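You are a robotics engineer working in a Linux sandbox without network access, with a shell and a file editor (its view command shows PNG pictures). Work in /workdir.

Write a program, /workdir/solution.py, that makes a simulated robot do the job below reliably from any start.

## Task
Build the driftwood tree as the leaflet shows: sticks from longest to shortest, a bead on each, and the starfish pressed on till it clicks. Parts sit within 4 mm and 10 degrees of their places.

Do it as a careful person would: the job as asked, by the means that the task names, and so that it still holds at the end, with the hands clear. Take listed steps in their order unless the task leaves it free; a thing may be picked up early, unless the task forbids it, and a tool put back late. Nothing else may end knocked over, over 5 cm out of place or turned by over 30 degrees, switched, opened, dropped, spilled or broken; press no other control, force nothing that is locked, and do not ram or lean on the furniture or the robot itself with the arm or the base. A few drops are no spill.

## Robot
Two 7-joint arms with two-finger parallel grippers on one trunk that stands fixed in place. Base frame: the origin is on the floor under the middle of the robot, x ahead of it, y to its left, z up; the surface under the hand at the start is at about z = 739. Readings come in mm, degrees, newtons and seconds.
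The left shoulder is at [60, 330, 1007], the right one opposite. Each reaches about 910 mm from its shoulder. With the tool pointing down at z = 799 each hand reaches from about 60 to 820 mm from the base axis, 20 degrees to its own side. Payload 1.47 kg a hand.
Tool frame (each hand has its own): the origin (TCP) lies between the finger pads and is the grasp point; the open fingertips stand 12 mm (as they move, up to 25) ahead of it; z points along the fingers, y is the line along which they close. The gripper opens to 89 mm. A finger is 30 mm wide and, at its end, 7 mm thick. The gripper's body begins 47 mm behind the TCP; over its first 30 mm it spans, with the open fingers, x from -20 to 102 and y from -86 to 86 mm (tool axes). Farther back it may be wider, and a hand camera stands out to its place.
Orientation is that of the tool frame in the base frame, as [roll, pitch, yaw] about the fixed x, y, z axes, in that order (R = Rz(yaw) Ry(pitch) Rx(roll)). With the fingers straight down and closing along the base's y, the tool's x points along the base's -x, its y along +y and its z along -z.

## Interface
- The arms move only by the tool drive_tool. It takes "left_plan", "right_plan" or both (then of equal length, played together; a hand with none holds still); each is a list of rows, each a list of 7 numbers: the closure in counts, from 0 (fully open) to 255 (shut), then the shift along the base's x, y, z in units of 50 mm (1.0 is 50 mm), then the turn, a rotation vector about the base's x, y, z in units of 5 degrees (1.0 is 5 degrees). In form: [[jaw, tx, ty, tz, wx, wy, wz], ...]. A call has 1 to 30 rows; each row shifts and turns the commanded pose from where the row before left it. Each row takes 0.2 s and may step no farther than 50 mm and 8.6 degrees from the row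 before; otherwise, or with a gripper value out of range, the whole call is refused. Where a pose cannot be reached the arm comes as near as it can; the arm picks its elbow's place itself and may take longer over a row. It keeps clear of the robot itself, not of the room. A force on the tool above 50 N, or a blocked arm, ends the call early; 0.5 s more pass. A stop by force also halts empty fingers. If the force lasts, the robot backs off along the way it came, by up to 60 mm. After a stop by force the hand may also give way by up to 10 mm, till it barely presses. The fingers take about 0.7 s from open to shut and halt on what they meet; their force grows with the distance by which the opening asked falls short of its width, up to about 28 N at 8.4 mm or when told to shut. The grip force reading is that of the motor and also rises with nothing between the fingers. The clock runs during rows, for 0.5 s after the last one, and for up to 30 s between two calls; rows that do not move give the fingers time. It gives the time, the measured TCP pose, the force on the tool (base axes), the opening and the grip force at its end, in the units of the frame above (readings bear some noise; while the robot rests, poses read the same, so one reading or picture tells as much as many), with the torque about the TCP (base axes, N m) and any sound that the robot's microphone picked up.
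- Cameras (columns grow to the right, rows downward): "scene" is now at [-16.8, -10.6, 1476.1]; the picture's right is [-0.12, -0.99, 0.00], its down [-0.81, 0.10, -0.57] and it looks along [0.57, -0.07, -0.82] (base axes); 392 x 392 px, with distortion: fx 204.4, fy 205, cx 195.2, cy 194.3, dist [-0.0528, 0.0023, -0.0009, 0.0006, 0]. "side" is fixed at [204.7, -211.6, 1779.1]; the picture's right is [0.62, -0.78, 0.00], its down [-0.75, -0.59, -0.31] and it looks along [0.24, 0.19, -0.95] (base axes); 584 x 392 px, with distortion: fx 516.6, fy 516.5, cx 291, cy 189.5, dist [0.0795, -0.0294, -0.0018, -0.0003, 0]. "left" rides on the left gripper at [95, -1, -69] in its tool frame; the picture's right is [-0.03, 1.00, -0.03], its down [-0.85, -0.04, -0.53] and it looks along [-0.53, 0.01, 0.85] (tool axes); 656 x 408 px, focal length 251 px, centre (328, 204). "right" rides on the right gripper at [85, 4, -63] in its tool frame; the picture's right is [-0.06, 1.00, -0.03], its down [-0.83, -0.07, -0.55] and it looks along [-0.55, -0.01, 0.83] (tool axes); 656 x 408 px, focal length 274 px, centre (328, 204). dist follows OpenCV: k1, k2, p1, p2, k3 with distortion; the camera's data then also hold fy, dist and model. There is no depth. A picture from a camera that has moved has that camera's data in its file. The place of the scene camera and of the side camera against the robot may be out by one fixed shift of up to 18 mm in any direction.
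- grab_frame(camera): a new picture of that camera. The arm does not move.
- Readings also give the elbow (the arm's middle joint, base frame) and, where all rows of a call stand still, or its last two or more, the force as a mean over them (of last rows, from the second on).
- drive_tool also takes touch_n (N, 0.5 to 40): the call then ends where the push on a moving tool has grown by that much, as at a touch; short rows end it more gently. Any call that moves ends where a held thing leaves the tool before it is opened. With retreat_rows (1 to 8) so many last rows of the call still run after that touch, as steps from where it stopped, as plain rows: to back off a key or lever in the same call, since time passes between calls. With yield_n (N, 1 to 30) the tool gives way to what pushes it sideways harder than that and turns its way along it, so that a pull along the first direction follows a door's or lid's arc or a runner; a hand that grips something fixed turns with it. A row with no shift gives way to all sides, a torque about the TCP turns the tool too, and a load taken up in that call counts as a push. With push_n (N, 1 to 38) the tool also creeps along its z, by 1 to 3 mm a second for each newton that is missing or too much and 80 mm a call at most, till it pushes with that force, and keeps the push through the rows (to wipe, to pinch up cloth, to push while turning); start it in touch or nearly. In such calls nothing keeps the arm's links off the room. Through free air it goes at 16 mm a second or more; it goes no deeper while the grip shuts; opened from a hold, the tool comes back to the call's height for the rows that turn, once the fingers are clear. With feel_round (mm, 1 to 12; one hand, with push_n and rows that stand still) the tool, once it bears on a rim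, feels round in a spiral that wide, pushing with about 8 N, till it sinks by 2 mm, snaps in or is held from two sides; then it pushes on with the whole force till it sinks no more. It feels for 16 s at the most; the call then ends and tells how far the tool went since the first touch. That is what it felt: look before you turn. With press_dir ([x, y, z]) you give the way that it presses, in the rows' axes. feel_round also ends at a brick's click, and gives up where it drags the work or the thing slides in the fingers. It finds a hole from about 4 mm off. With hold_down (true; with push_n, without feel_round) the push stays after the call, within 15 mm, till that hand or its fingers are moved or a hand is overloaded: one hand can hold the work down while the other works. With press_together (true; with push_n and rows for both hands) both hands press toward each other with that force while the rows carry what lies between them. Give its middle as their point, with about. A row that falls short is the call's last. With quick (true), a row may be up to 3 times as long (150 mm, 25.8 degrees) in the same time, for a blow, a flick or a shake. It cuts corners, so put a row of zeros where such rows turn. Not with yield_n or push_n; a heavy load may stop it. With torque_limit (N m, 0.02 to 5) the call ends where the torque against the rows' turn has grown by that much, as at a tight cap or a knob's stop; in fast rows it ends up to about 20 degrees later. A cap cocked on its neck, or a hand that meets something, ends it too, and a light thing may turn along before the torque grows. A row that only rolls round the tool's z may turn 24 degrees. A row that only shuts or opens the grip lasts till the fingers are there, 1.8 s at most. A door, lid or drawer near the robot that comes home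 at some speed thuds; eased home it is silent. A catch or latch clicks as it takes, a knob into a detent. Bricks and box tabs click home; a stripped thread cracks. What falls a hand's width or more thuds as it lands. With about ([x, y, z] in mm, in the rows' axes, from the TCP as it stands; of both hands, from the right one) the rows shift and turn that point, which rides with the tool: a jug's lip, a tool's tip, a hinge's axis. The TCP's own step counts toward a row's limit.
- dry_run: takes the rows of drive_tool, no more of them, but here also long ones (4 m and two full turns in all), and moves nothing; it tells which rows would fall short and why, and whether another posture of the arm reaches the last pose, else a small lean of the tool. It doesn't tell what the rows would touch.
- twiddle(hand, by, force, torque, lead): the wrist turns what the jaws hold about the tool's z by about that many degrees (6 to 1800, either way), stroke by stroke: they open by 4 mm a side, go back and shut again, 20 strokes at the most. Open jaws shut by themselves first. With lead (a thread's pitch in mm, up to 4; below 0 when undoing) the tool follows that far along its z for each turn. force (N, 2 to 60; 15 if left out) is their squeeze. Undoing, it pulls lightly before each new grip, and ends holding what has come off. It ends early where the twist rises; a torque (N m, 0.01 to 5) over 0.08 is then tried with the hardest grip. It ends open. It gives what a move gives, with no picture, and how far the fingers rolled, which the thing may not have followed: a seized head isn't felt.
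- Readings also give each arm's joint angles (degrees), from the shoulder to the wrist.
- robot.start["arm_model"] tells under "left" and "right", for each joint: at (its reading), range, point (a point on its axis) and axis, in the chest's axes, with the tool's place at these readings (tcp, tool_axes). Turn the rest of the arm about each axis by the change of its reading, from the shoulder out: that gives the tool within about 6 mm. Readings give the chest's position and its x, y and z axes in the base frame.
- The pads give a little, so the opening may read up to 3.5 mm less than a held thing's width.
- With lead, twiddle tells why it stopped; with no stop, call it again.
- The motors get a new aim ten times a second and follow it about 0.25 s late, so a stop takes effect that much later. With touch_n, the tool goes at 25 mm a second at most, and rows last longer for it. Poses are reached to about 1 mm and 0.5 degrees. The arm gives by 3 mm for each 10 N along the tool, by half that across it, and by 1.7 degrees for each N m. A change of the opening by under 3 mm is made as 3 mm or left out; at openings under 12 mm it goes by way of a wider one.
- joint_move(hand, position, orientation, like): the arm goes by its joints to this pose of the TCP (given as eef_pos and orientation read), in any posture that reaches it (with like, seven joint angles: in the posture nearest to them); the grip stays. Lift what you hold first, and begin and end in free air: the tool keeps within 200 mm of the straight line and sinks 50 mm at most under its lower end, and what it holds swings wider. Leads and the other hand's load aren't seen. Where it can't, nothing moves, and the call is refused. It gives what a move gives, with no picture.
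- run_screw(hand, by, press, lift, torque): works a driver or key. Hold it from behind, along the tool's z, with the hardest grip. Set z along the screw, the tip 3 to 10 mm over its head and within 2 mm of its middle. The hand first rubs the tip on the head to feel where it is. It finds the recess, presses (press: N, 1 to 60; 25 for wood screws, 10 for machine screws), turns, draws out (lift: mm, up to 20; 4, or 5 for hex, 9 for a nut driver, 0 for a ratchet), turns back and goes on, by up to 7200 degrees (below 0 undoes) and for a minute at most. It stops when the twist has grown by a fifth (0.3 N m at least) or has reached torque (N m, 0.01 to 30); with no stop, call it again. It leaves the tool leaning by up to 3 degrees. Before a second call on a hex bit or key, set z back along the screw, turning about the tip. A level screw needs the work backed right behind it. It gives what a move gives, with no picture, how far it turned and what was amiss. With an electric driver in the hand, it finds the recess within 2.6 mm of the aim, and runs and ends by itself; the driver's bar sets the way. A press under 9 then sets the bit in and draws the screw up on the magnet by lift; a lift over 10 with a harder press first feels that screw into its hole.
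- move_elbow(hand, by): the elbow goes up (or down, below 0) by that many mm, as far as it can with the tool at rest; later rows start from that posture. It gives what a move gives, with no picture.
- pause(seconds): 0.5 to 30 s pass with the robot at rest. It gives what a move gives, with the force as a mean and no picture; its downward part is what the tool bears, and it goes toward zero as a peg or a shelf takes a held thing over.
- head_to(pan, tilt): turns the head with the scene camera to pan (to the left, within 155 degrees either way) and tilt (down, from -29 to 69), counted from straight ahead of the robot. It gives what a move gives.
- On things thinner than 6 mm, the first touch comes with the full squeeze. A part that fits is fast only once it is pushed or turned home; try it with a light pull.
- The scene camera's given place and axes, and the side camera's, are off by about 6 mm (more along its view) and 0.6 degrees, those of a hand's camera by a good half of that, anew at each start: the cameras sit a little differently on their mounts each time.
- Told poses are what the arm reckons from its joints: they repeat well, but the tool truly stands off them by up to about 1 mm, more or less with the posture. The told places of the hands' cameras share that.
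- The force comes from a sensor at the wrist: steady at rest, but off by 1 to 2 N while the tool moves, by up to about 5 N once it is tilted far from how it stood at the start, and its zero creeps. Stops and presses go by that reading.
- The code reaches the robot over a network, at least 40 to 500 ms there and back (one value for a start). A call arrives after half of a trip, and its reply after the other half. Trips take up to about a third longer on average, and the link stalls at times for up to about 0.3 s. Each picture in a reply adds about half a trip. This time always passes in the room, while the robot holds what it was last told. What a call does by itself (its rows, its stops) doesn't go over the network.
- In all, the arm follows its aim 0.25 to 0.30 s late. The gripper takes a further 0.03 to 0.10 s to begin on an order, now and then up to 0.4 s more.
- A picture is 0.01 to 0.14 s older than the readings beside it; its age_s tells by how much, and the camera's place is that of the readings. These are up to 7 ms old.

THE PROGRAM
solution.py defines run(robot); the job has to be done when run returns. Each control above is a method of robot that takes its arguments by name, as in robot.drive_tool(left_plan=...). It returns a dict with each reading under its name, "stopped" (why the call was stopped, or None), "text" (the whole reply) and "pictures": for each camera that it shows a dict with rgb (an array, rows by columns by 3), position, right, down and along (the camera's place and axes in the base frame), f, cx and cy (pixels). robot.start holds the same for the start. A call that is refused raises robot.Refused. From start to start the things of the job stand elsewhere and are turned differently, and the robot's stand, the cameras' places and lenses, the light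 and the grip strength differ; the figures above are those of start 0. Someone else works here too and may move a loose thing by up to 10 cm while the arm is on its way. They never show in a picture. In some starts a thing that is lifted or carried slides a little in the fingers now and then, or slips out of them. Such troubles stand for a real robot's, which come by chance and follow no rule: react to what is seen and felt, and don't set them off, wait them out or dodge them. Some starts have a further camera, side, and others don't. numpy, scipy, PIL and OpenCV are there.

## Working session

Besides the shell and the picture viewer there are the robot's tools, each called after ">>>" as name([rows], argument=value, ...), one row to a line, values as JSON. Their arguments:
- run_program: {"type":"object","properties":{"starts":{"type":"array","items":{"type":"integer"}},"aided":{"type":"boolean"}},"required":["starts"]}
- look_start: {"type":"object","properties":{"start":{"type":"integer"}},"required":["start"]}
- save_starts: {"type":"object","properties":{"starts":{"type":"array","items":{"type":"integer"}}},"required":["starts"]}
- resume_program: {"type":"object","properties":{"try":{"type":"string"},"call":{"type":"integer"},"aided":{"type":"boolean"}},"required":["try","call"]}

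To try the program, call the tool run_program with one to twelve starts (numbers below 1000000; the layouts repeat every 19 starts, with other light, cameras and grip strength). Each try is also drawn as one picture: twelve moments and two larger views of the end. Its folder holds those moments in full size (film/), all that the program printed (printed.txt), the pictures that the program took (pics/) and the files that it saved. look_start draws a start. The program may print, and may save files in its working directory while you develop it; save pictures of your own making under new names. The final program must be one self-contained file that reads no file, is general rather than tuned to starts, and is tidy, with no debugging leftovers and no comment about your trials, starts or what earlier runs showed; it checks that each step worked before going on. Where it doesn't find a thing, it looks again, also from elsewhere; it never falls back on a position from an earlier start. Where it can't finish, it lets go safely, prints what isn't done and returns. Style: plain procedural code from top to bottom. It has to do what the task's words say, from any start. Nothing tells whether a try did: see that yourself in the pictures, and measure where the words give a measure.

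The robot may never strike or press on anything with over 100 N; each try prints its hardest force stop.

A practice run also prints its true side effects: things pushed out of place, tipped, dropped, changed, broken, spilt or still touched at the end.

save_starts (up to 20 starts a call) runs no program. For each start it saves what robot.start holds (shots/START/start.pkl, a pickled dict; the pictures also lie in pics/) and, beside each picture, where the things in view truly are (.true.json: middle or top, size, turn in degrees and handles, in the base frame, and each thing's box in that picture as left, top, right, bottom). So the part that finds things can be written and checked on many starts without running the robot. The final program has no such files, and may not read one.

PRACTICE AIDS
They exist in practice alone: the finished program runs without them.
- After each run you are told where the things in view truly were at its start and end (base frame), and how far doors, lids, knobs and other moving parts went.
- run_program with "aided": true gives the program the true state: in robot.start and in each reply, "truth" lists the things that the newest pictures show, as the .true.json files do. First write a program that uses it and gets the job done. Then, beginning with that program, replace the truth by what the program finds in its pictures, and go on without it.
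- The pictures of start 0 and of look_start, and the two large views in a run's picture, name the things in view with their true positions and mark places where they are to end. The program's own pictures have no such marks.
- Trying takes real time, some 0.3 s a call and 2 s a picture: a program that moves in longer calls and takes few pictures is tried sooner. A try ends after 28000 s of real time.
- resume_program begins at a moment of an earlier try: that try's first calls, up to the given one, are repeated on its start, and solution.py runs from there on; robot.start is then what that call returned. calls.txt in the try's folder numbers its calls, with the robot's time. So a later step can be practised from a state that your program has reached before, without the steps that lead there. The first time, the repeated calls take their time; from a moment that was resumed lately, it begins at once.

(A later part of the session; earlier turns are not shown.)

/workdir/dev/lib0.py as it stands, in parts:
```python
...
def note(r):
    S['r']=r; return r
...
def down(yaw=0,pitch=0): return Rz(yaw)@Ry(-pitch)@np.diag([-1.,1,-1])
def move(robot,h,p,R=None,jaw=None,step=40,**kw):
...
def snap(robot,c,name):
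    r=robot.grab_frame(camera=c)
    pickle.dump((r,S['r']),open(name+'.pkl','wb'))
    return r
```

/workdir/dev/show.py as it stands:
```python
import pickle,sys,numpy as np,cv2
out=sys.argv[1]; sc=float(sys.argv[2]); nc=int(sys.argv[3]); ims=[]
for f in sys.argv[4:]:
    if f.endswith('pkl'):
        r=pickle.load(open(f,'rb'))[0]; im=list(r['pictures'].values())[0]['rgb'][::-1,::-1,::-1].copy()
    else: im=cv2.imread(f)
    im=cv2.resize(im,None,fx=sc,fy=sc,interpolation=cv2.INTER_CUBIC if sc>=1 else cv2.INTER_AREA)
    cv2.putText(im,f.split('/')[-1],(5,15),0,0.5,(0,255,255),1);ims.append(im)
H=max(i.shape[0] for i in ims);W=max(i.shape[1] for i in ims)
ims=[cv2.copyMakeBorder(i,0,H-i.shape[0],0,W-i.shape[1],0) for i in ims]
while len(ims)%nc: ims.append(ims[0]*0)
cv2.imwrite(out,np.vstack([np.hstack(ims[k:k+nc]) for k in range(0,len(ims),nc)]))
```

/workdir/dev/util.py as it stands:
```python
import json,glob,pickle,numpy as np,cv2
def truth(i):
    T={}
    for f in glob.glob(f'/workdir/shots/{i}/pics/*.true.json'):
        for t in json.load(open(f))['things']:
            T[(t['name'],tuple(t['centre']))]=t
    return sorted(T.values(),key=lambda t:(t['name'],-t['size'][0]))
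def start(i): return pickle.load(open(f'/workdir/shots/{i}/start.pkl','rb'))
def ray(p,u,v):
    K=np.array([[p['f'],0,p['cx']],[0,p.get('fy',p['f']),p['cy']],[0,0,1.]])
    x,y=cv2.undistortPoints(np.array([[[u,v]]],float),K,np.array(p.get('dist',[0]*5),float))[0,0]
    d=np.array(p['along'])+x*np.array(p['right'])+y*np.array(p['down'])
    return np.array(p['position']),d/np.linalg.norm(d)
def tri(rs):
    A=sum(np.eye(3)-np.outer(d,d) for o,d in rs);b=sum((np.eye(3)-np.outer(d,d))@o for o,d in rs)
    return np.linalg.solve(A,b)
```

View /workdir/view/a.png

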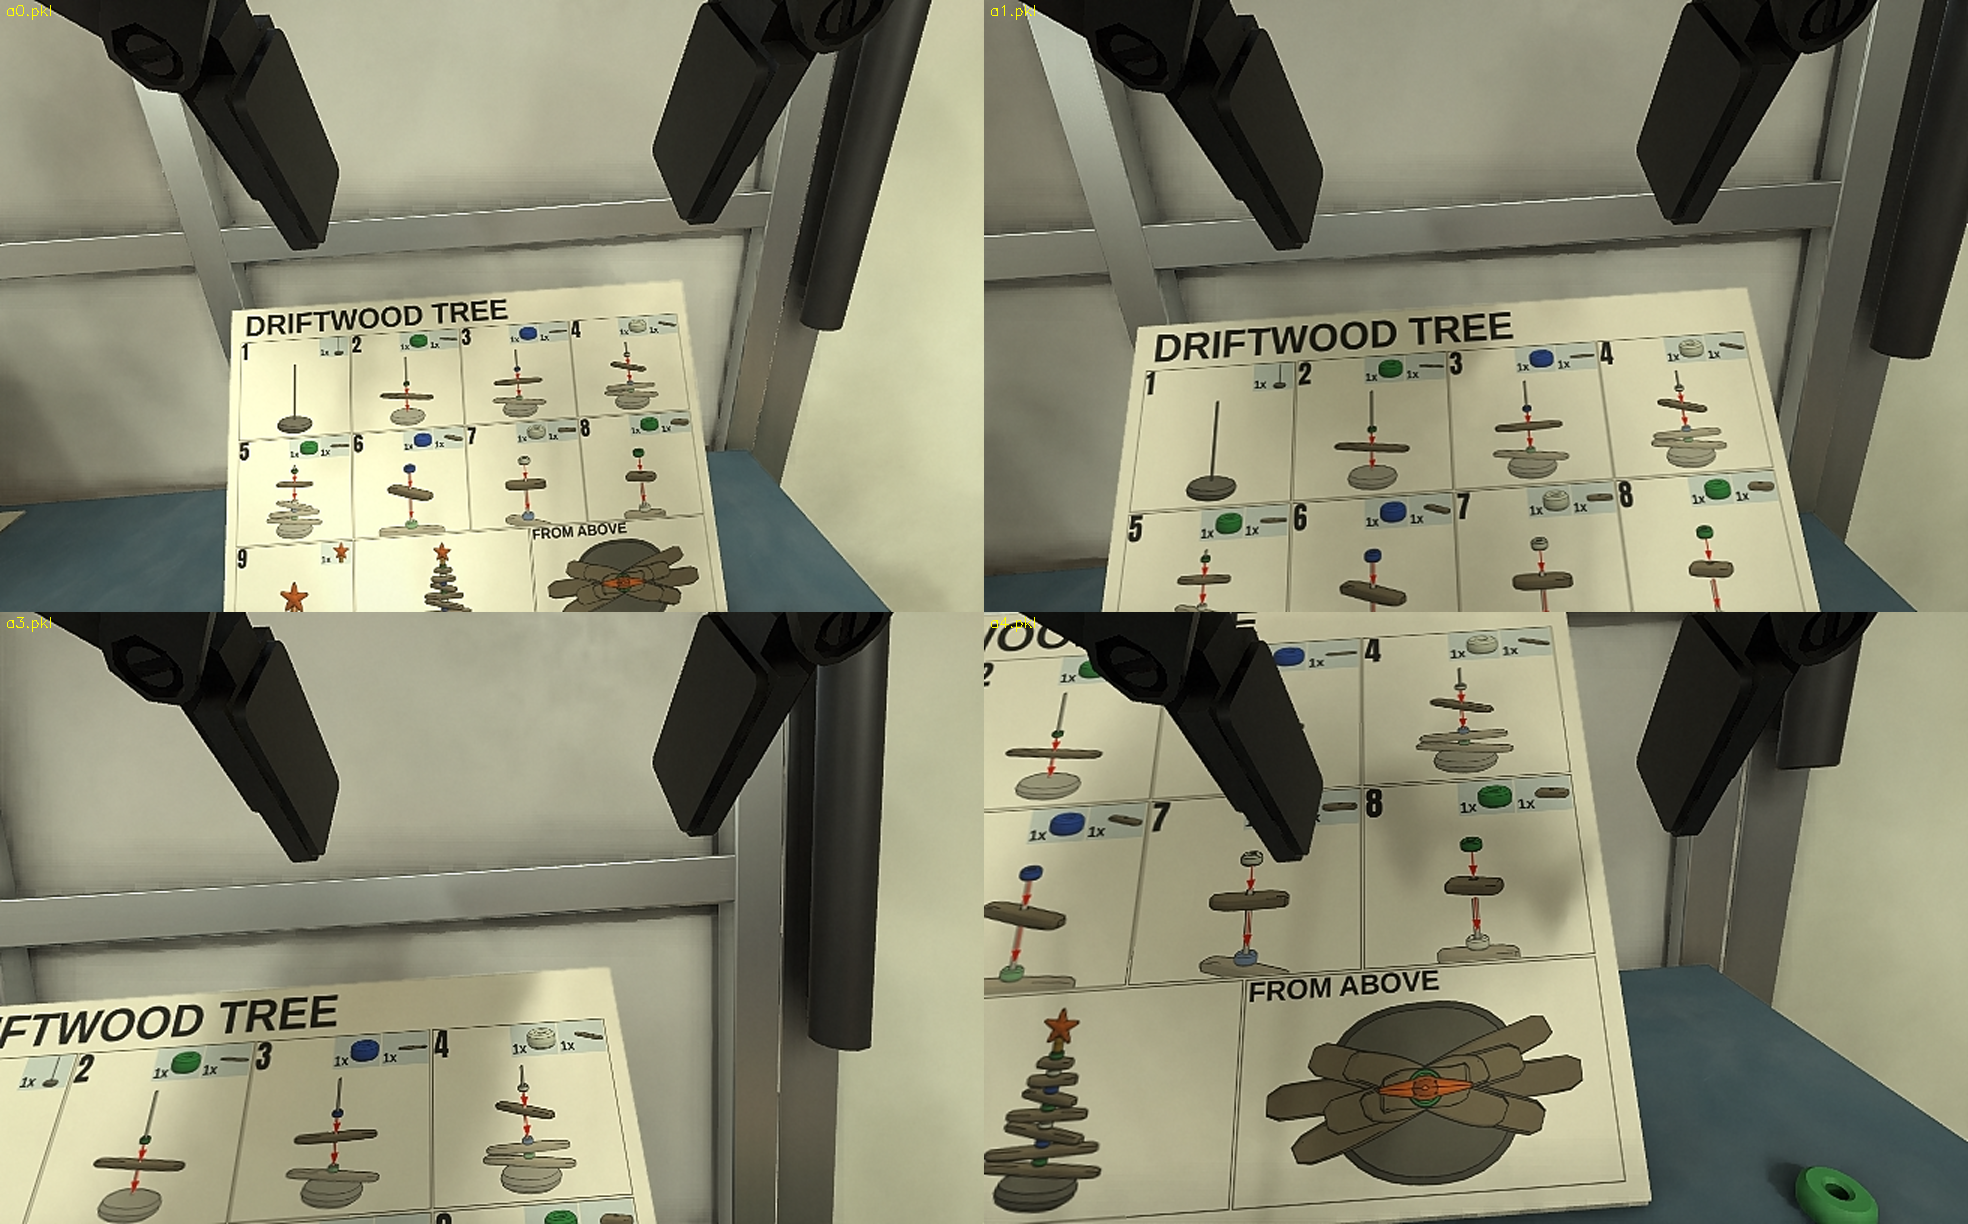

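View /workdir/view/b.png

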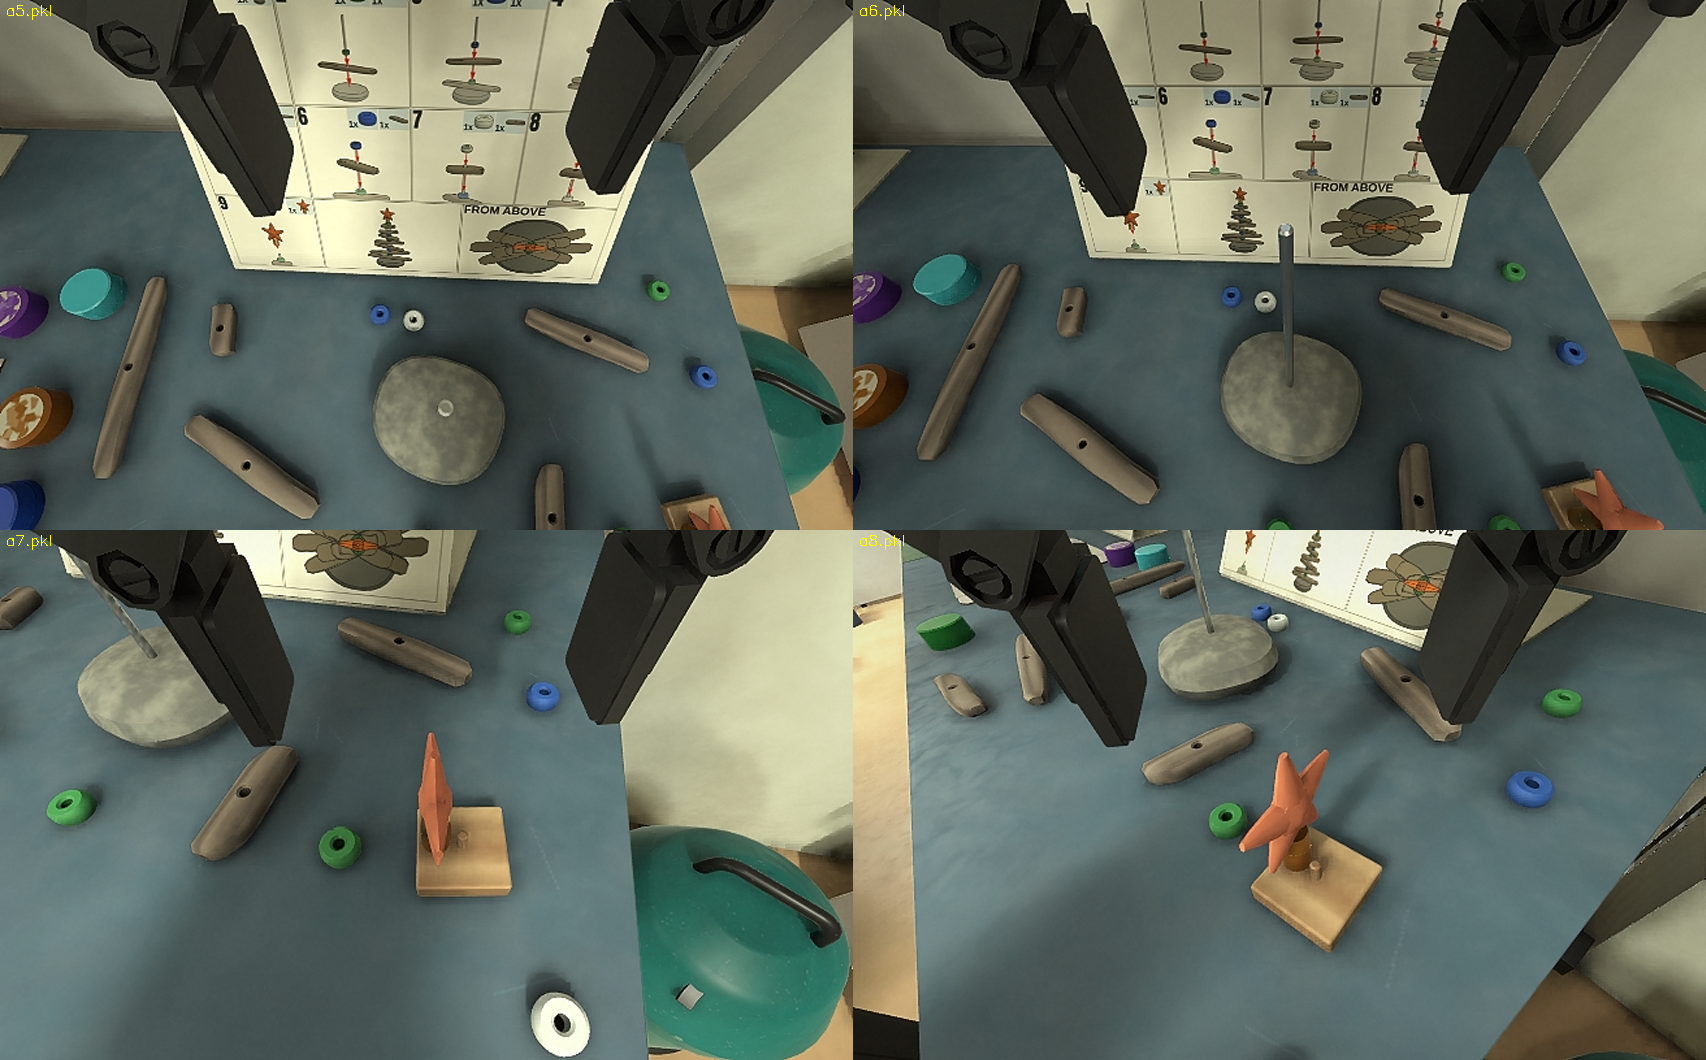

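```bash
cd /workdir; cat dev/lib0.py > solution.py; cat >> solution.py <<'E'
def jm(robot,h,p,R,like=None):
    kw={} if like is None else {'like':like}
    t=time.time()
    r=note(robot.joint_move(hand=h,position=[float(x) for x in p],orientation=[float(x) for x in Rot.from_matrix(R).as_euler('xyz',degrees=True)],**kw))
    print('jm',h,np.round(p,1),'->',r[h+'_eef_pos'],r[h+'_orientation'],r[h+'_joint angles'],r['stopped'],r['time_s'],time.time()-t)
def run(robot):
    note(robot.start)
    r=move(robot,'left',[380,300,1100],down(20))
    move(robot,'right',[600,-230,1080],down(-7,20))
    move(robot,'right',[690,-225,880],down(-7,30)); snap(robot,'right','a0')
    move(robot,'right',[695,-235,850],down(-7,25)); snap(robot,'right','a1')
    move(robot,'right',[600,-230,1080],down(-7,20))
    move(robot,'right',[400,-100,1080],down(0,0))
    jm(robot,'left',[385,70,1130],down(270,55),[0,-30,0,100,0,60,90])
    snap(robot,'left','a2')
    for j in (120,170,200,255):
        r=move(robot,'right',[400,-100,1080],down(0,0),jaw=j);r=note(robot.pause(seconds=1)); print(j,r['right_gripper_width']); snap(robot,'left','b%d'%j); snap(robot,'right','c%d'%j)
    move(robot,'right',[400,-100,1080],down(-90,0),jaw=190)
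    snap(robot,'left','a3')
    move(robot,'right',[400,-100,1080],down(-90,0),jaw=0);r=note(robot.pause(seconds=1));print(r['text'])
    snap(robot,'left','a4')
E
```

```text
(no output)
```

>>> run_program(starts=[0], aided=true)

```text
start 0: the program ran to its end; ended at 48 s after 31 calls; force stops 0; side effects: none; picture: runs/005_start0/film.png
truly, at the start (base frame, mm): stone tree base middle [559.0, -106.0, 862.0], turned -113.0 degrees; driftwood stick middle [625.0, 208.0, 747.0], turned -4.0 degrees; sea glass bead middle [446.0, -260.0, 745.0], turned -138.0 degrees; driftwood stick middle [437.0, 72.0, 747.0], turned -103.0 degrees; sea glass bead middle [578.0, -377.0, 745.0], turned -44.0 degrees; driftwood stick middle [528.0, 74.0, 747.0], turned -124.0 degrees; sea glass bead middle [377.0, -373.0, 745.0], turned -166.0 degrees; driftwood stick middle [622.0, -266.0, 747.0], turned -116.0 degrees; sea glass bead middle [455.0, -89.0, 745.0], turned 159.0 degrees; driftwood stick middle [364.0, 75.0, 747.0], turned -90.0 degrees; sea glass bead middle [665.0, -50.0, 745.0], turned -161.0 degrees; driftwood stick middle [470.0, -198.0, 747.0], turned 171.0 degrees; sea glass bead middle [656.0, -87.0, 745.0], turned 90.0 degrees; driftwood stick middle [660.0, 120.0, 747.0], turned 4.0 degrees; sea glass bead middle [671.0, -361.0, 745.0], turned 53.0 degrees; starfish topper middle [452.0, -313.0, 788.0], turned 10.0 degrees
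truly, at the end (base frame, mm): stone tree base middle [559.0, -106.0, 862.0], turned -113.0 degrees; driftwood stick middle [625.0, 208.0, 747.0], turned -4.0 degrees; sea glass bead middle [446.0, -260.0, 745.0], turned -138.0 degrees; driftwood stick middle [437.0, 72.0, 747.0], turned -103.0 degrees; sea glass bead middle [578.0, -377.0, 745.0], turned -44.0 degrees; driftwood stick middle [528.0, 74.0, 747.0], turned -124.0 degrees; sea glass bead middle [377.0, -373.0, 745.0], turned -166.0 degrees; driftwood stick middle [622.0, -266.0, 747.0], turned -116.0 degrees; sea glass bead middle [455.0, -89.0, 745.0], turned 159.0 degrees; driftwood stick middle [364.0, 75.0, 747.0], turned -90.0 degrees; sea glass bead middle [665.0, -50.0, 745.0], turned -161.0 degrees; driftwood stick middle [470.0, -198.0, 747.0], turned 171.0 degrees; sea glass bead middle [656.0, -87.0, 745.0], turned 90.0 degrees; driftwood stick middle [660.0, 120.0, 747.0], turned 4.0 degrees; sea glass bead middle [671.0, -361.0, 745.0], turned 53.0 degrees; starfish topper middle [452.0, -313.0, 788.0], turned 10.0 degrees
, -81.0, 103.7, -38.6, 66.4, -136.8] [0.2, -0.1, 0.0] 4.3 []
right [ 690 -225  880] -> [690.0, -224.1, 879.9] [179.9, 30.2, 173.0] [140.3, -39.4, -121.3, 107.4, -73.9, 39.2, -112.9] [0.0, 0.2, 0.2] 6.6 []
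right [ 695 -235  850] -> [695.1, -235.1, 850.4] [-179.8, 25.1, 173.2] [141.5, -44.9, -122.2, 103.6, -71.3, 42.6, -118.2] [0.1, 0.4, 0.0] 9.2 []
right [ 600 -230 1080] -> [599.8, -230.0, 1079.9] [179.9, 20.1, 173.1] [107.7, -24.7, -80.7, 104.2, -38.4, 65.6, -137.0] [0.3, -0.1, -0.1] 12.2 []
right [ 400 -100 1080] -> [400.4, -100.9, 1079.2] [-179.7, -0.2, 179.8] [104.4, -27.4, -55.4, 111.0, -22.4, 86.1, -125.9] [-0.2, 0.0, 0.3] 15.0 []
jm left [ 385   70 1130] -> [385.2, 69.6, 1129.9] [-179.7, 55.2, 90.5] [39.4, -31.1, -19.1, 134.9, 48.1, 60.6, 92.0] None 20.7 2.230635166168213
right [ 400 -100 1080] -> [399.7, -99.6, 1080.2] [179.8, -0.1, -179.7] [104.3, -27.8, -55.1, 111.2, -22.4, 85.8, -126.1] [0.0, 0.0, -0.1] 23.1 []
120 47.2
right [ 400 -100 1080] -> [399.7, -99.6, 1080.2] [179.8, -0.1, 179.8] [104.2, -27.7, -55.1, 111.2, -22.3, 85.8, -125.6] [-0.2, 0.1, 0.0] 27.2 []
170 30.0
right [ 400 -100 1080] -> [400.6, -100.0, 1079.9] [-179.6, 0.3, 179.8] [104.1, -27.4, -54.9, 111.2, -22.7, 85.8, -125.6] [-0.1, 0.0, 0.1] 32.2 []
200 19.2
right [ 400 -100 1080] -> [399.6, -100.5, 1079.9] [179.8, -0.1, -179.6] [104.1, -27.9, -55.0, 111.4, -22.4, 85.8, -126.2] [-0.2, 0.0, 0.0] 36.5 []
255 0.0
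right [ 400 -100 1080] -> [399.3, -100.4, 1079.6] [179.9, 0.0, 89.8] [84.9, -19.3, -42.4, 112.2, -13.1, 82.4, -44.0] [0.2, 0.0, 0.2] 43.0 []
right [ 400 -100 1080] -> [400.9, -100.4, 1079.7] [179.9, 0.0, 90.0] [84.9, -19.1, -42.7, 112.0, -13.0, 82.4, -44.4] [-0.1, 0.0, 0.3] 45.3 []
time_s: 47.2
left_eef_pos: [385.1, 69.9, 1129.9]
left_orientation: [-179.8, 55.2, 90.3]
left_contact_force: [0.1, -0.1, -0.1]
left_mean force: [0.13, -0.14, -0.14]
left_moment: [0.02, 0.01, -0.01]
left_gripper_width: 88.8
left_grip_force: 0.1
left_joint angles: [39.4, -31.2, -19.1, 134.9, 48.1, 60.6, 91.9]
left_elbow: [-14.0, 413.0, 1283.0]
right_eef_pos: [400.9, -100.4, 1079.7]
right_orientation: [179.9, 0.0, 90.0]
right_contact_force: [0.1, -0.2, 0.3]
right_mean force: [-0.01, -0.04, 0.28]
right_moment: [0.03, 0.01, 0.0]
right_gripper_width: 88.8
right_grip_force: 0.1
right_joint angles: [84.9, -19.1, -42.7, 112.0, -13.0, 82.4, -44.4]
right_elbow: [90.0, -392.0, 1296.1]
chest position: [0.0, 0.1, 1006.8]
chest axes: [[1.0, 0.0, 0.0], [0.0, 1.0, 0.0], [0.0, 0.0, 1.0]]
head pan, tilt: [-7.1, 54.9]
```

```bash
cd /workdir; R=runs/005_start0; python3 dev/show.py view/a.png 2.5 1 $R/a1.pkl;  python3 dev/show.py view/b.png 1 3 $R/a2.pkl $R/b200.pkl $R/a3.pkl $R/a4.pkl $R/c170.pkl $R/c255.pkl
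```

```text
(no output)
```

View /workdir/view/a.png

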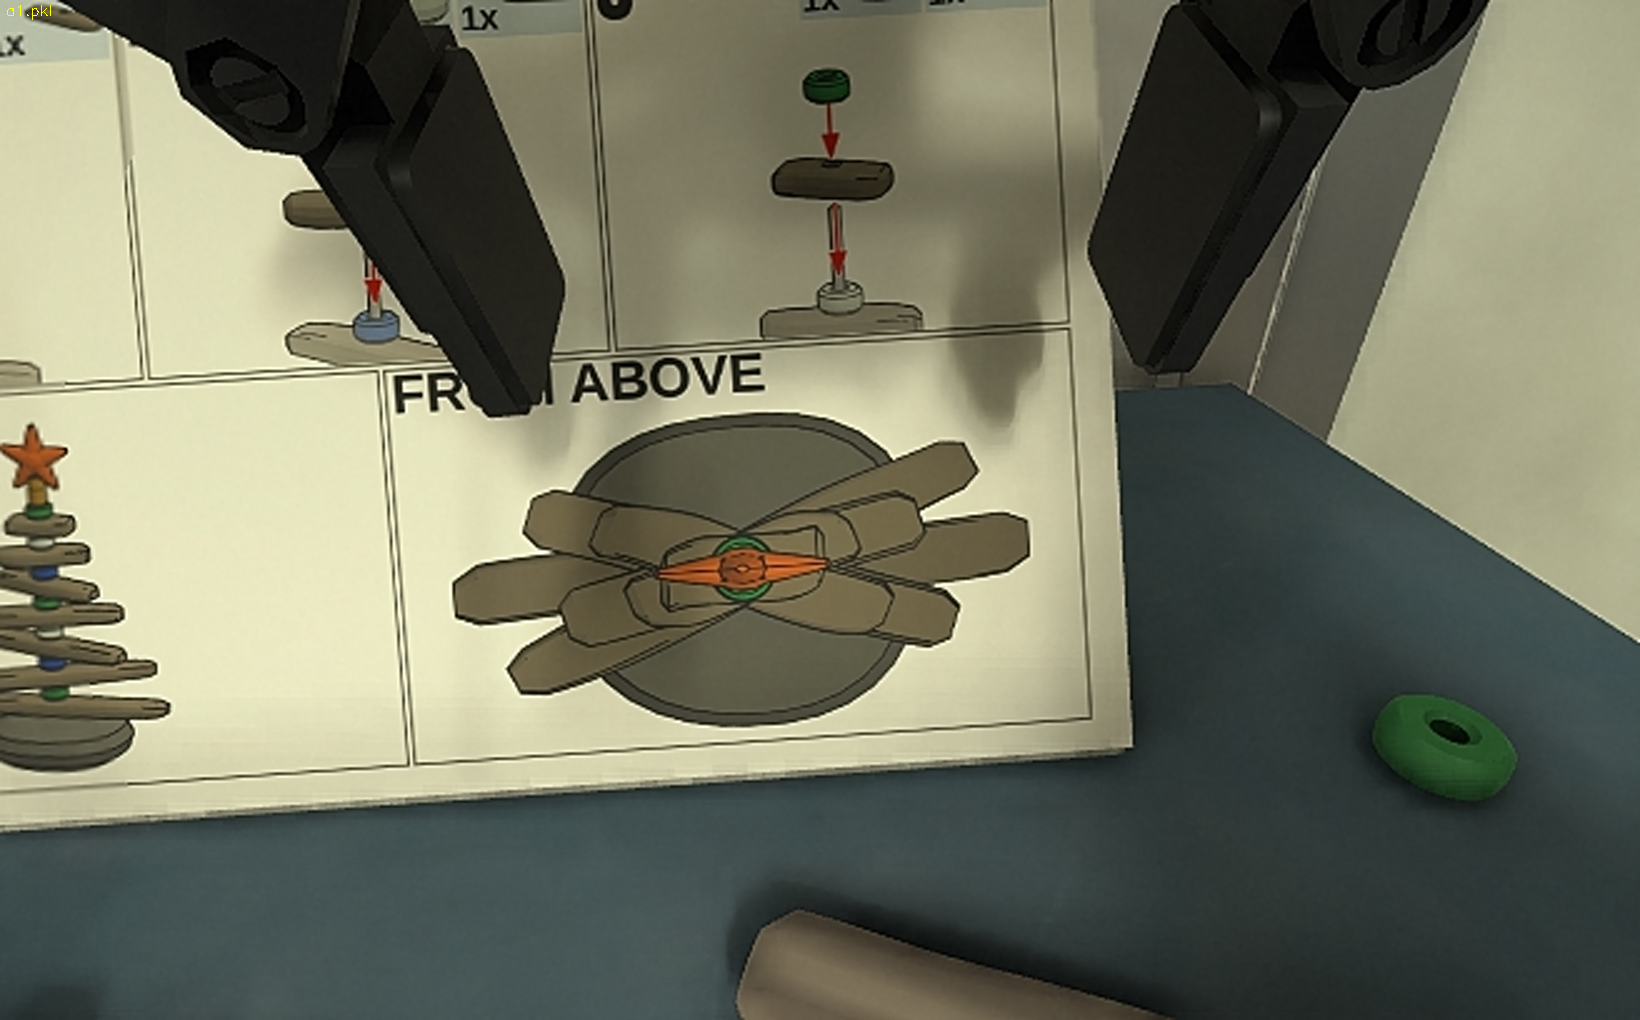

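View /workdir/view/b.png

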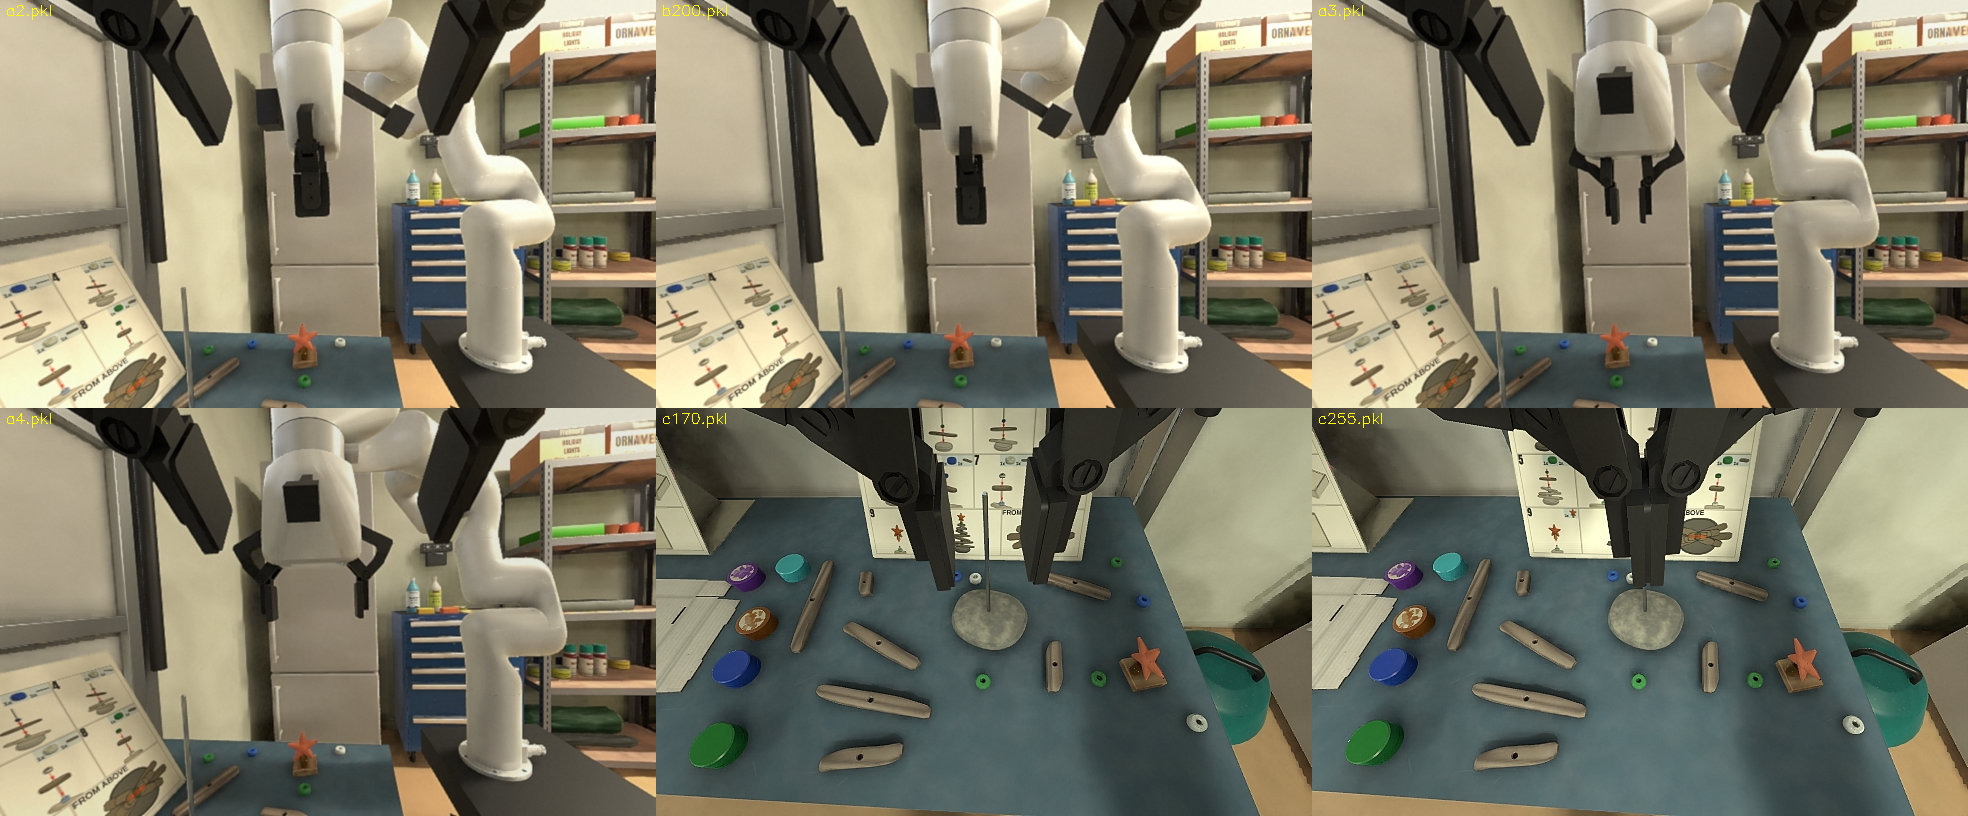

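```bash
cd /workdir/dev; cat >> util.py <<'E'
def proj(p,X):
    d=np.asarray(X,float)-p['position']; z=d@p['along']
    return np.stack([p['cx']+p['f']*(d@p['right'])/z,p['cy']+p['f']*(d@p['down'])/z],-1)
def plane(p,o,a,b,ra,rb,s):
    A,B=np.meshgrid(np.arange(ra[0],ra[1],1/s),np.arange(rb[0],rb[1],1/s))
    uv=proj(p,np.array(o)+A[...,None]*np.array(a)+B[...,None]*np.array(b)).astype(np.float32)
    return cv2.remap(p['rgb'][:,:,::-1].copy(),uv[...,0],uv[...,1],cv2.INTER_CUBIC)
def ld(f):
    r,q=pickle.load(open(f,'rb'));return list(r['pictures'].values())[0],q
def grid(im,ra,rb,s,st=10):
    o=im.copy()
    for x in range(ra[0],ra[1],st):
        cv2.line(o,(int((x-ra[0])*s),0),(int((x-ra[0])*s),9999),(0,0,255) if x==0 else (0,255,255),1)
    for x in range(rb[0],rb[1],st):
        cv2.line(o,(0,int((x-rb[0])*s)),(9999,int((x-rb[0])*s)),(0,0,255) if x==0 else (0,255,255),1)
    return cv2.addWeighted(o,.35,im,.65,0)
E
cat > t2.py <<'E'
from util import *
R='../runs/005_start0/'
ims=[]
for n in ('b200','a3','a4'):
    p,q=ld(R+n+'.pkl'); ims.append(grid(plane(p,q['right_eef_pos'],[-1,0,0],[0,0,-1],(-90,120),(-190,40),3),(-90,120),(-190,40),3))
cv2.imwrite('../view/a.png',np.hstack(ims))
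p,q=ld(R+'a1.pkl')
c=np.array([[385,370],[1069,327],[1092,717],[415,764]])/2.5
c=np.array([655,407])-c
from scipy.optimize import least_squares
from scipy.spatial.transform import Rotation as Rot
def fr(x):
    a=np.array([np.sin(x[3]),-np.cos(x[3]),0]);n=np.array([np.cos(x[3]),np.sin(x[3]),0]);b=-(n*np.cos(x[4])+np.array([0,0,np.sin(x[4])]));return a,b
def res(x):
    a,b=fr(x);o=x[:3]
    return (proj(p,[o,o+a*150,o+a*150+b*x[5],o+b*x[5]])-c).ravel()
s=least_squares(res,[730,-150,850,-.1,1,90]);print(s.x,np.degrees(s.x[3:5]),s.fun)
a,b=fr(s.x)
cv2.imwrite('../view/b.png',plane(p,s.x[:3],a,b,(-5,155),(-5,95),9))
E
python3 t2.py
```

```text
[ 7.48174289e+02 -1.47839734e+02  8.23824534e+02 -1.22203586e-01
  1.04010241e+00  8.65791526e+01] [-7.0017497  59.59347859] [ 0.00409932 -0.08859746  0.02073847  0.08782119 -0.01831382 -0.04341092
 -0.00674285  0.04463575]
```

View /workdir/view/a.png

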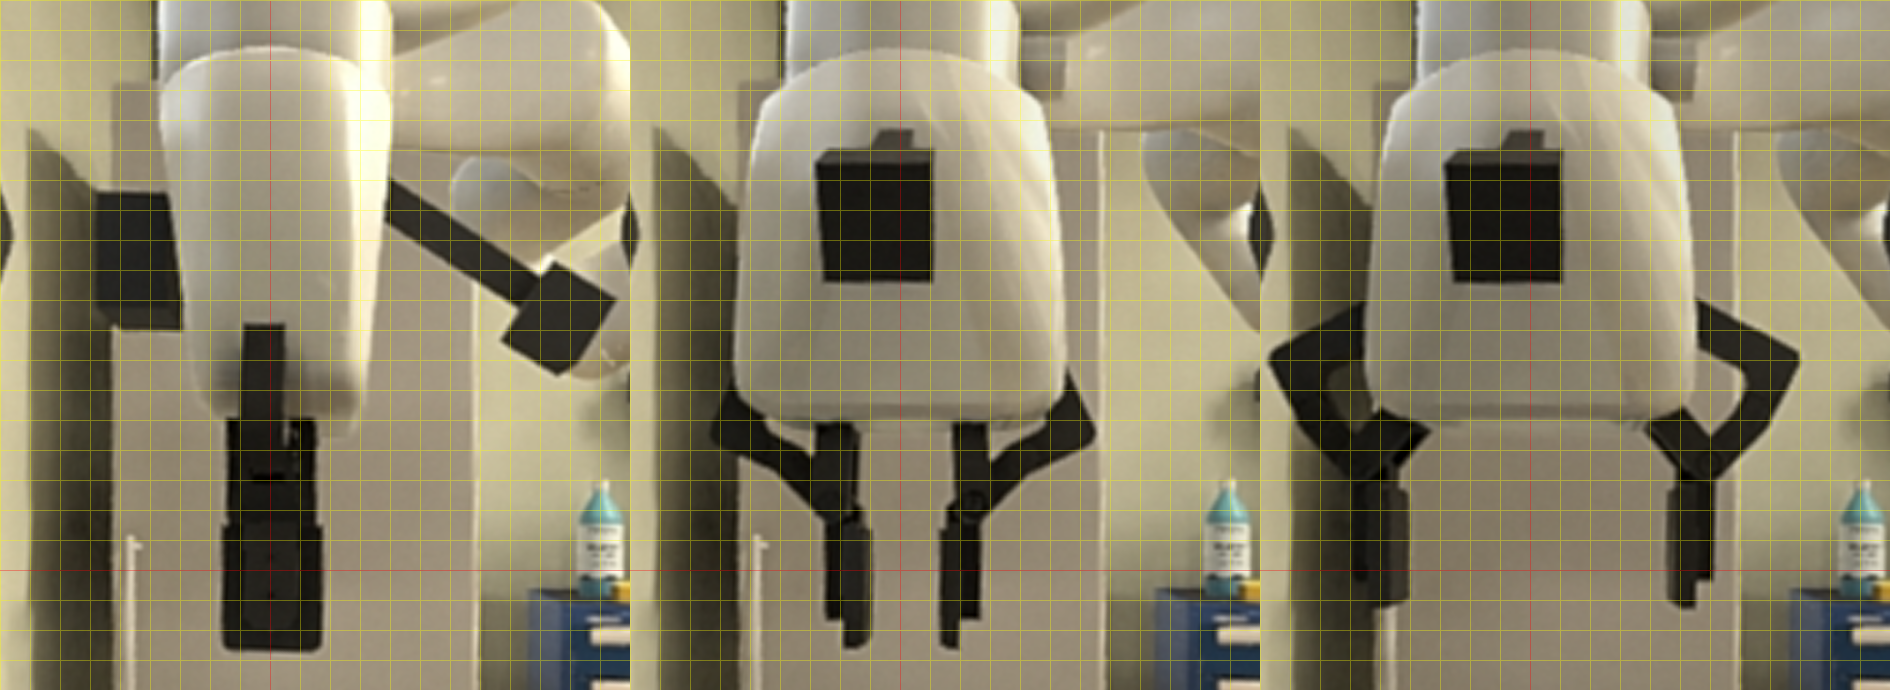

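View /workdir/view/b.png

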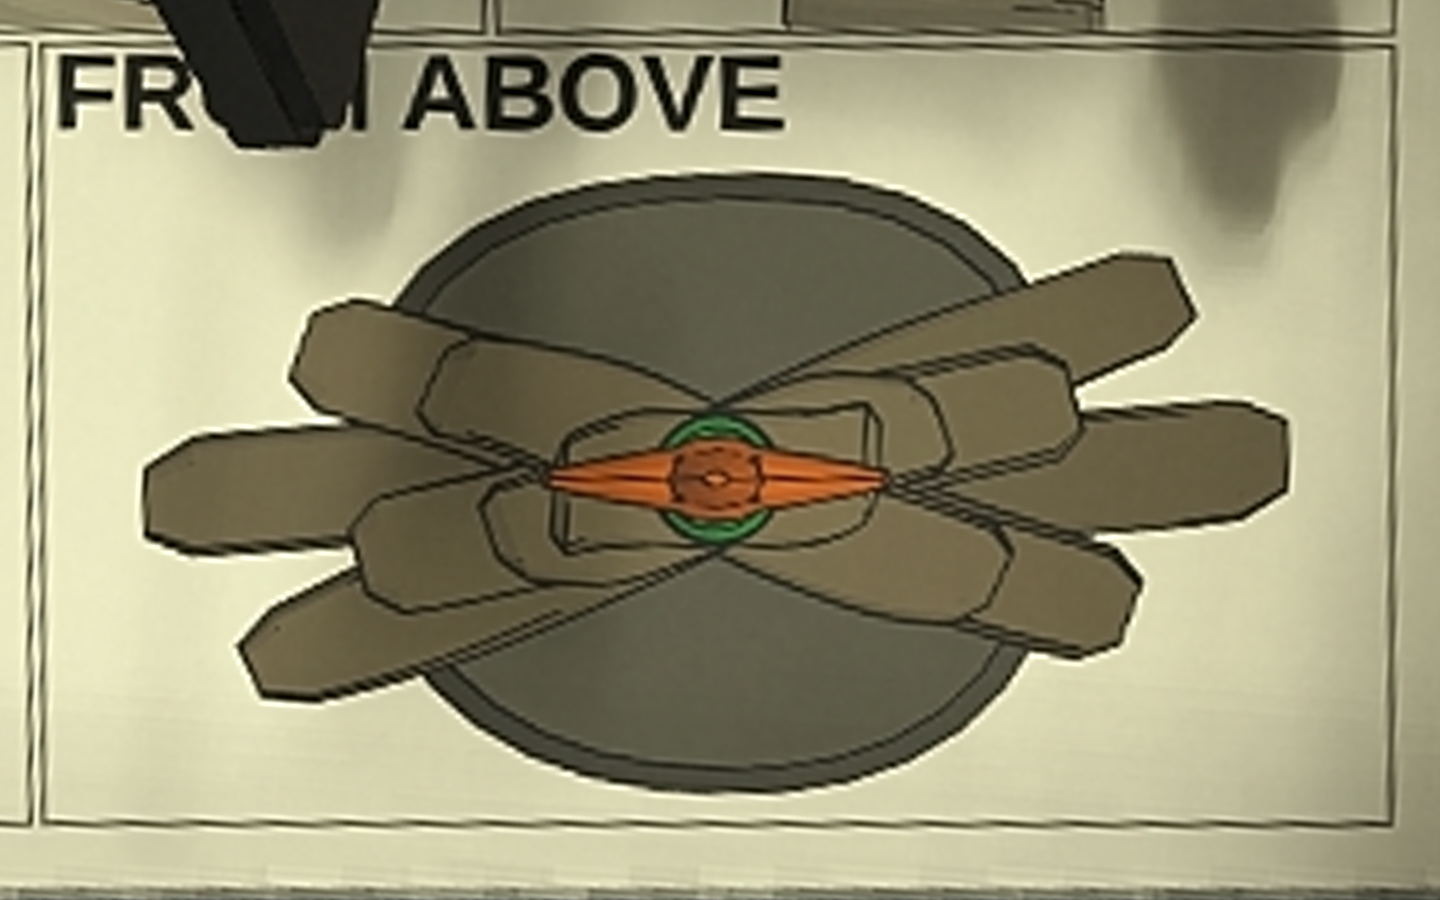

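```bash
cd /workdir; cat > dev/lib1.py <<'E'
import numpy as np, cv2, pickle, time
from scipy.spatial.transform import Rotation as Rot
S={};CMD={}
LOG=open('log.txt','w')
def log(*a): print(*a,file=LOG,flush=True)
def note(r):
    S['r']=r; return r
def pose(h):
    r=S['r']; return np.array(r[h+'_eef_pos'],float), Rot.from_euler('xyz',r[h+'_orientation'],degrees=True).as_matrix()
def Rz(a): return Rot.from_euler('z',a,degrees=True).as_matrix()
def Ry(a): return Rot.from_euler('y',a,degrees=True).as_matrix()
def down(yaw=0,pitch=0): return Rz(yaw)@Ry(-pitch)@np.diag([-1.,1,-1])
def rep(tag,h,p,R):
    r=S['r'];p1,R1=pose(h)
    log(tag,h,np.round(p,1),'err',np.round(p1-p,1),np.round(Rot.from_matrix(R1@R.T).as_rotvec(degrees=True),1),'F',r[h+'_contact_force'],r.get(h+'_mean force',''),r[h+'_moment'],'w',r[h+'_gripper_width'],r[h+'_grip_force'],np.round(r[h+'_joint angles']),r['time_s'],r['stopped'] or '',{k:v for k,v in r.items() if not k.startswith(('left_','right_','chest','head','truth','pict','text','time','stopped')) and 'joints allow' not in k} or '')
def move(robot,h,p,R=None,jaw=None,step=40,still=0,**kw):
    if jaw is not None: S[h]=jaw
    jaw=S.get(h,0)
    p0,R0=CMD.get(h) or pose(h)
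    if R is None:R=R0
    p=np.array(p,float)
    d=p-p0; w=Rot.from_matrix(R@R0.T).as_rotvec(degrees=True)
    n=int(max(1,np.ceil(np.linalg.norm(d)/step),np.ceil(np.linalg.norm(w)/8)))
    rows=[[jaw,*(d/n/50),*(w/n/5)]]*n+[[jaw,0,0,0,0,0,0]]*still
    rows=[[float(x) for x in r] for r in rows]
    CMD[h]=(p,R)
    while rows:
        r=note(robot.drive_tool(**{h+'_plan':rows[:30]},**kw)); rows=rows[30:]
        if r['stopped']: CMD[h]=None;break
    rep('mv',h,p,R)
    return r
def jm(robot,h,p,R,like=None):
    kw={} if like is None else {'like':like}
    r=note(robot.joint_move(hand=h,position=[float(x) for x in p],orientation=[float(x) for x in Rot.from_matrix(R).as_euler('xyz',degrees=True)],**kw))
    CMD[h]=(np.array(p,float),R);rep('jm',h,np.array(p,float),R)
def snap(robot,c,name):
    r=robot.grab_frame(camera=c)
    pickle.dump((r,S['r']),open(name+'.pkl','wb'))
    return r
Z=np.array([0,0,1.])
E
cat dev/lib1.py > solution.py; cat >> solution.py <<'E'
def run(robot):
    note(robot.start)
    L='left';Rr='right'
    # observer
    R=down(-20,15); jm(robot,Rr,np.array([559,-106,1000])-R@np.array([-60,0,90]),R,[60,-20,-40,110,-20,70,-140])
    R=down(356-360,12); hole=np.array([-45,0,24.]); h=np.array([625,208,747.])
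    g=h-R@hole; low=(g+R@np.array([15,0,26]))[2]; g[2]+=741-low; hole=R.T@(h-g); log(hole)
    jm(robot,L,g+Z*200,R,[40,0,-30,100,0,70,-150])
    move(robot,L,g+Z*40,R,jaw=130);snap(robot,L,'s0')
    for k in range(8): move(robot,L,g+Z*40+[0.3*(k+1),0,0])
    for k in range(8): move(robot,L,g+Z*40+[2.4-0.3*(k+1),0,0])
    for k in range(3): move(robot,L,g+Z*40,still=3)
    move(robot,L,g+Z*5)
    move(robot,L,g-Z*6,step=1,touch_n=3)
    move(robot,L,pose(L)[0],still=3)
    move(robot,L,g,R,still=2);snap(robot,L,'s1')
    move(robot,L,g,jaw=255);snap(robot,L,'s2')
    move(robot,L,g+Z*30,still=3);snap(robot,L,'s3')
    move(robot,L,g+Z*290)
    R=down(247,12); t=np.array([559,-106,986+8.])-R@hole
    jm(robot,L,t+Z*50+[0,60,0],R,[40,0,-30,100,0,70,120])
    move(robot,L,t+Z*10);snap(robot,L,'s4');snap(robot,Rr,'o4')
    move(robot,L,t+Z*3,still=2)
    for k in range(8):
        r=move(robot,L,t+Z*(1-2*k),step=1,touch_n=3,still=2)
        if r['stopped']: break
    snap(robot,L,'s5');snap(robot,Rr,'o5')
    if r['stopped']: return
    for k in range(12):
        r=move(robot,L,t-Z*(20+20*k),step=5 if k<9 else 1.5,touch_n=4,still=2)
        if r['stopped']: break
    snap(robot,L,'s6');snap(robot,Rr,'o6')
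    move(robot,L,pose(L)[0]+Z*.5,jaw=140,still=3)
    move(robot,L,t+Z*50+[0,30,0]);snap(robot,Rr,'o7')
E
```

```text
(no output)
```

>>> run_program(starts=[0], aided=true)

```text
start 0: the program crashed; ended at 45 s after 34 calls; force stops 0; side effects: tree stick1 is still touched; picture: runs/006_start0/film.png
truly, at the start (base frame, mm): stone tree base middle [559.0, -106.0, 862.0], turned -113.0 degrees; driftwood stick middle [625.0, 208.0, 747.0], turned -4.0 degrees; sea glass bead middle [446.0, -260.0, 745.0], turned -138.0 degrees; driftwood stick middle [437.0, 72.0, 747.0], turned -103.0 degrees; sea glass bead middle [578.0, -377.0, 745.0], turned -44.0 degrees; driftwood stick middle [528.0, 74.0, 747.0], turned -124.0 degrees; sea glass bead middle [377.0, -373.0, 745.0], turned -166.0 degrees; driftwood stick middle [622.0, -266.0, 747.0], turned -116.0 degrees; sea glass bead middle [455.0, -89.0, 745.0], turned 159.0 degrees; driftwood stick middle [364.0, 75.0, 747.0], turned -90.0 degrees; sea glass bead middle [665.0, -50.0, 745.0], turned -161.0 degrees; driftwood stick middle [470.0, -198.0, 747.0], turned 171.0 degrees; sea glass bead middle [656.0, -87.0, 745.0], turned 90.0 degrees; driftwood stick middle [660.0, 120.0, 747.0], turned 4.0 degrees; sea glass bead middle [671.0, -361.0, 745.0], turned 53.0 degrees; starfish topper middle [452.0, -313.0, 788.0], turned 10.0 degrees
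truly, at the end (base frame, mm): stone tree base middle [559.0, -106.0, 862.0], turned -113.0 degrees; driftwood stick middle [625.0, 208.0, 1037.0], turned -6.0 degrees; sea glass bead middle [446.0, -260.0, 745.0], turned -138.0 degrees; driftwood stick middle [437.0, 72.0, 747.0], turned -103.0 degrees; sea glass bead middle [578.0, -377.0, 745.0], turned -44.0 degrees; driftwood stick middle [528.0, 74.0, 747.0], turned -124.0 degrees; sea glass bead middle [377.0, -373.0, 745.0], turned -166.0 degrees; driftwood stick middle [622.0, -266.0, 747.0], turned -116.0 degrees; sea glass bead middle [455.0, -89.0, 745.0], turned 159.0 degrees; driftwood stick middle [364.0, 75.0, 747.0], turned -90.0 degrees; sea glass bead middle [665.0, -50.0, 745.0], turned -161.0 degrees; driftwood stick middle [470.0, -198.0, 747.0], turned 171.0 degrees; sea glass bead middle [656.0, -87.0, 745.0], turned 90.0 degrees; driftwood stick middle [660.0, 120.0, 747.0], turned 4.0 degrees; sea glass bead middle [671.0, -361.0, 745.0], turned 53.0 degrees; starfish topper middle [452.0, -313.0, 788.0], turned 10.0 degrees
Traceback (most recent call last):
  File "solution.py", line 61, in run
    jm(robot,L,t+Z*50+[0,60,0],R,[40,0,-30,100,0,70,120])
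    ~~^^^^^^^^^^^^^^^^^^^^^^^^^^^^^^^^^^^^^^^^^^^^^^^^^^^
  File "solution.py", line 34, in jm
    r=note(robot.joint_move(hand=h,position=[float(x) for x in p],orientation=[float(x) for x in Rot.from_matrix(R).as_euler('xyz',degrees=True)],**kw))
           ~~~~~~~~~~~~~~~~^^^^^^^^^^^^^^^^^^^^^^^^^^^^^^^^^^^^^^^^^^^^^^^^^^^^^^^^^^^^^^^^^^^^^^^^^^^^^^^^^^^^^^^^^^^^^^^^^^^^^^^^^^^^^^^^^^^^^^^^^^^^
Refused: it found no way there; nothing moved
```

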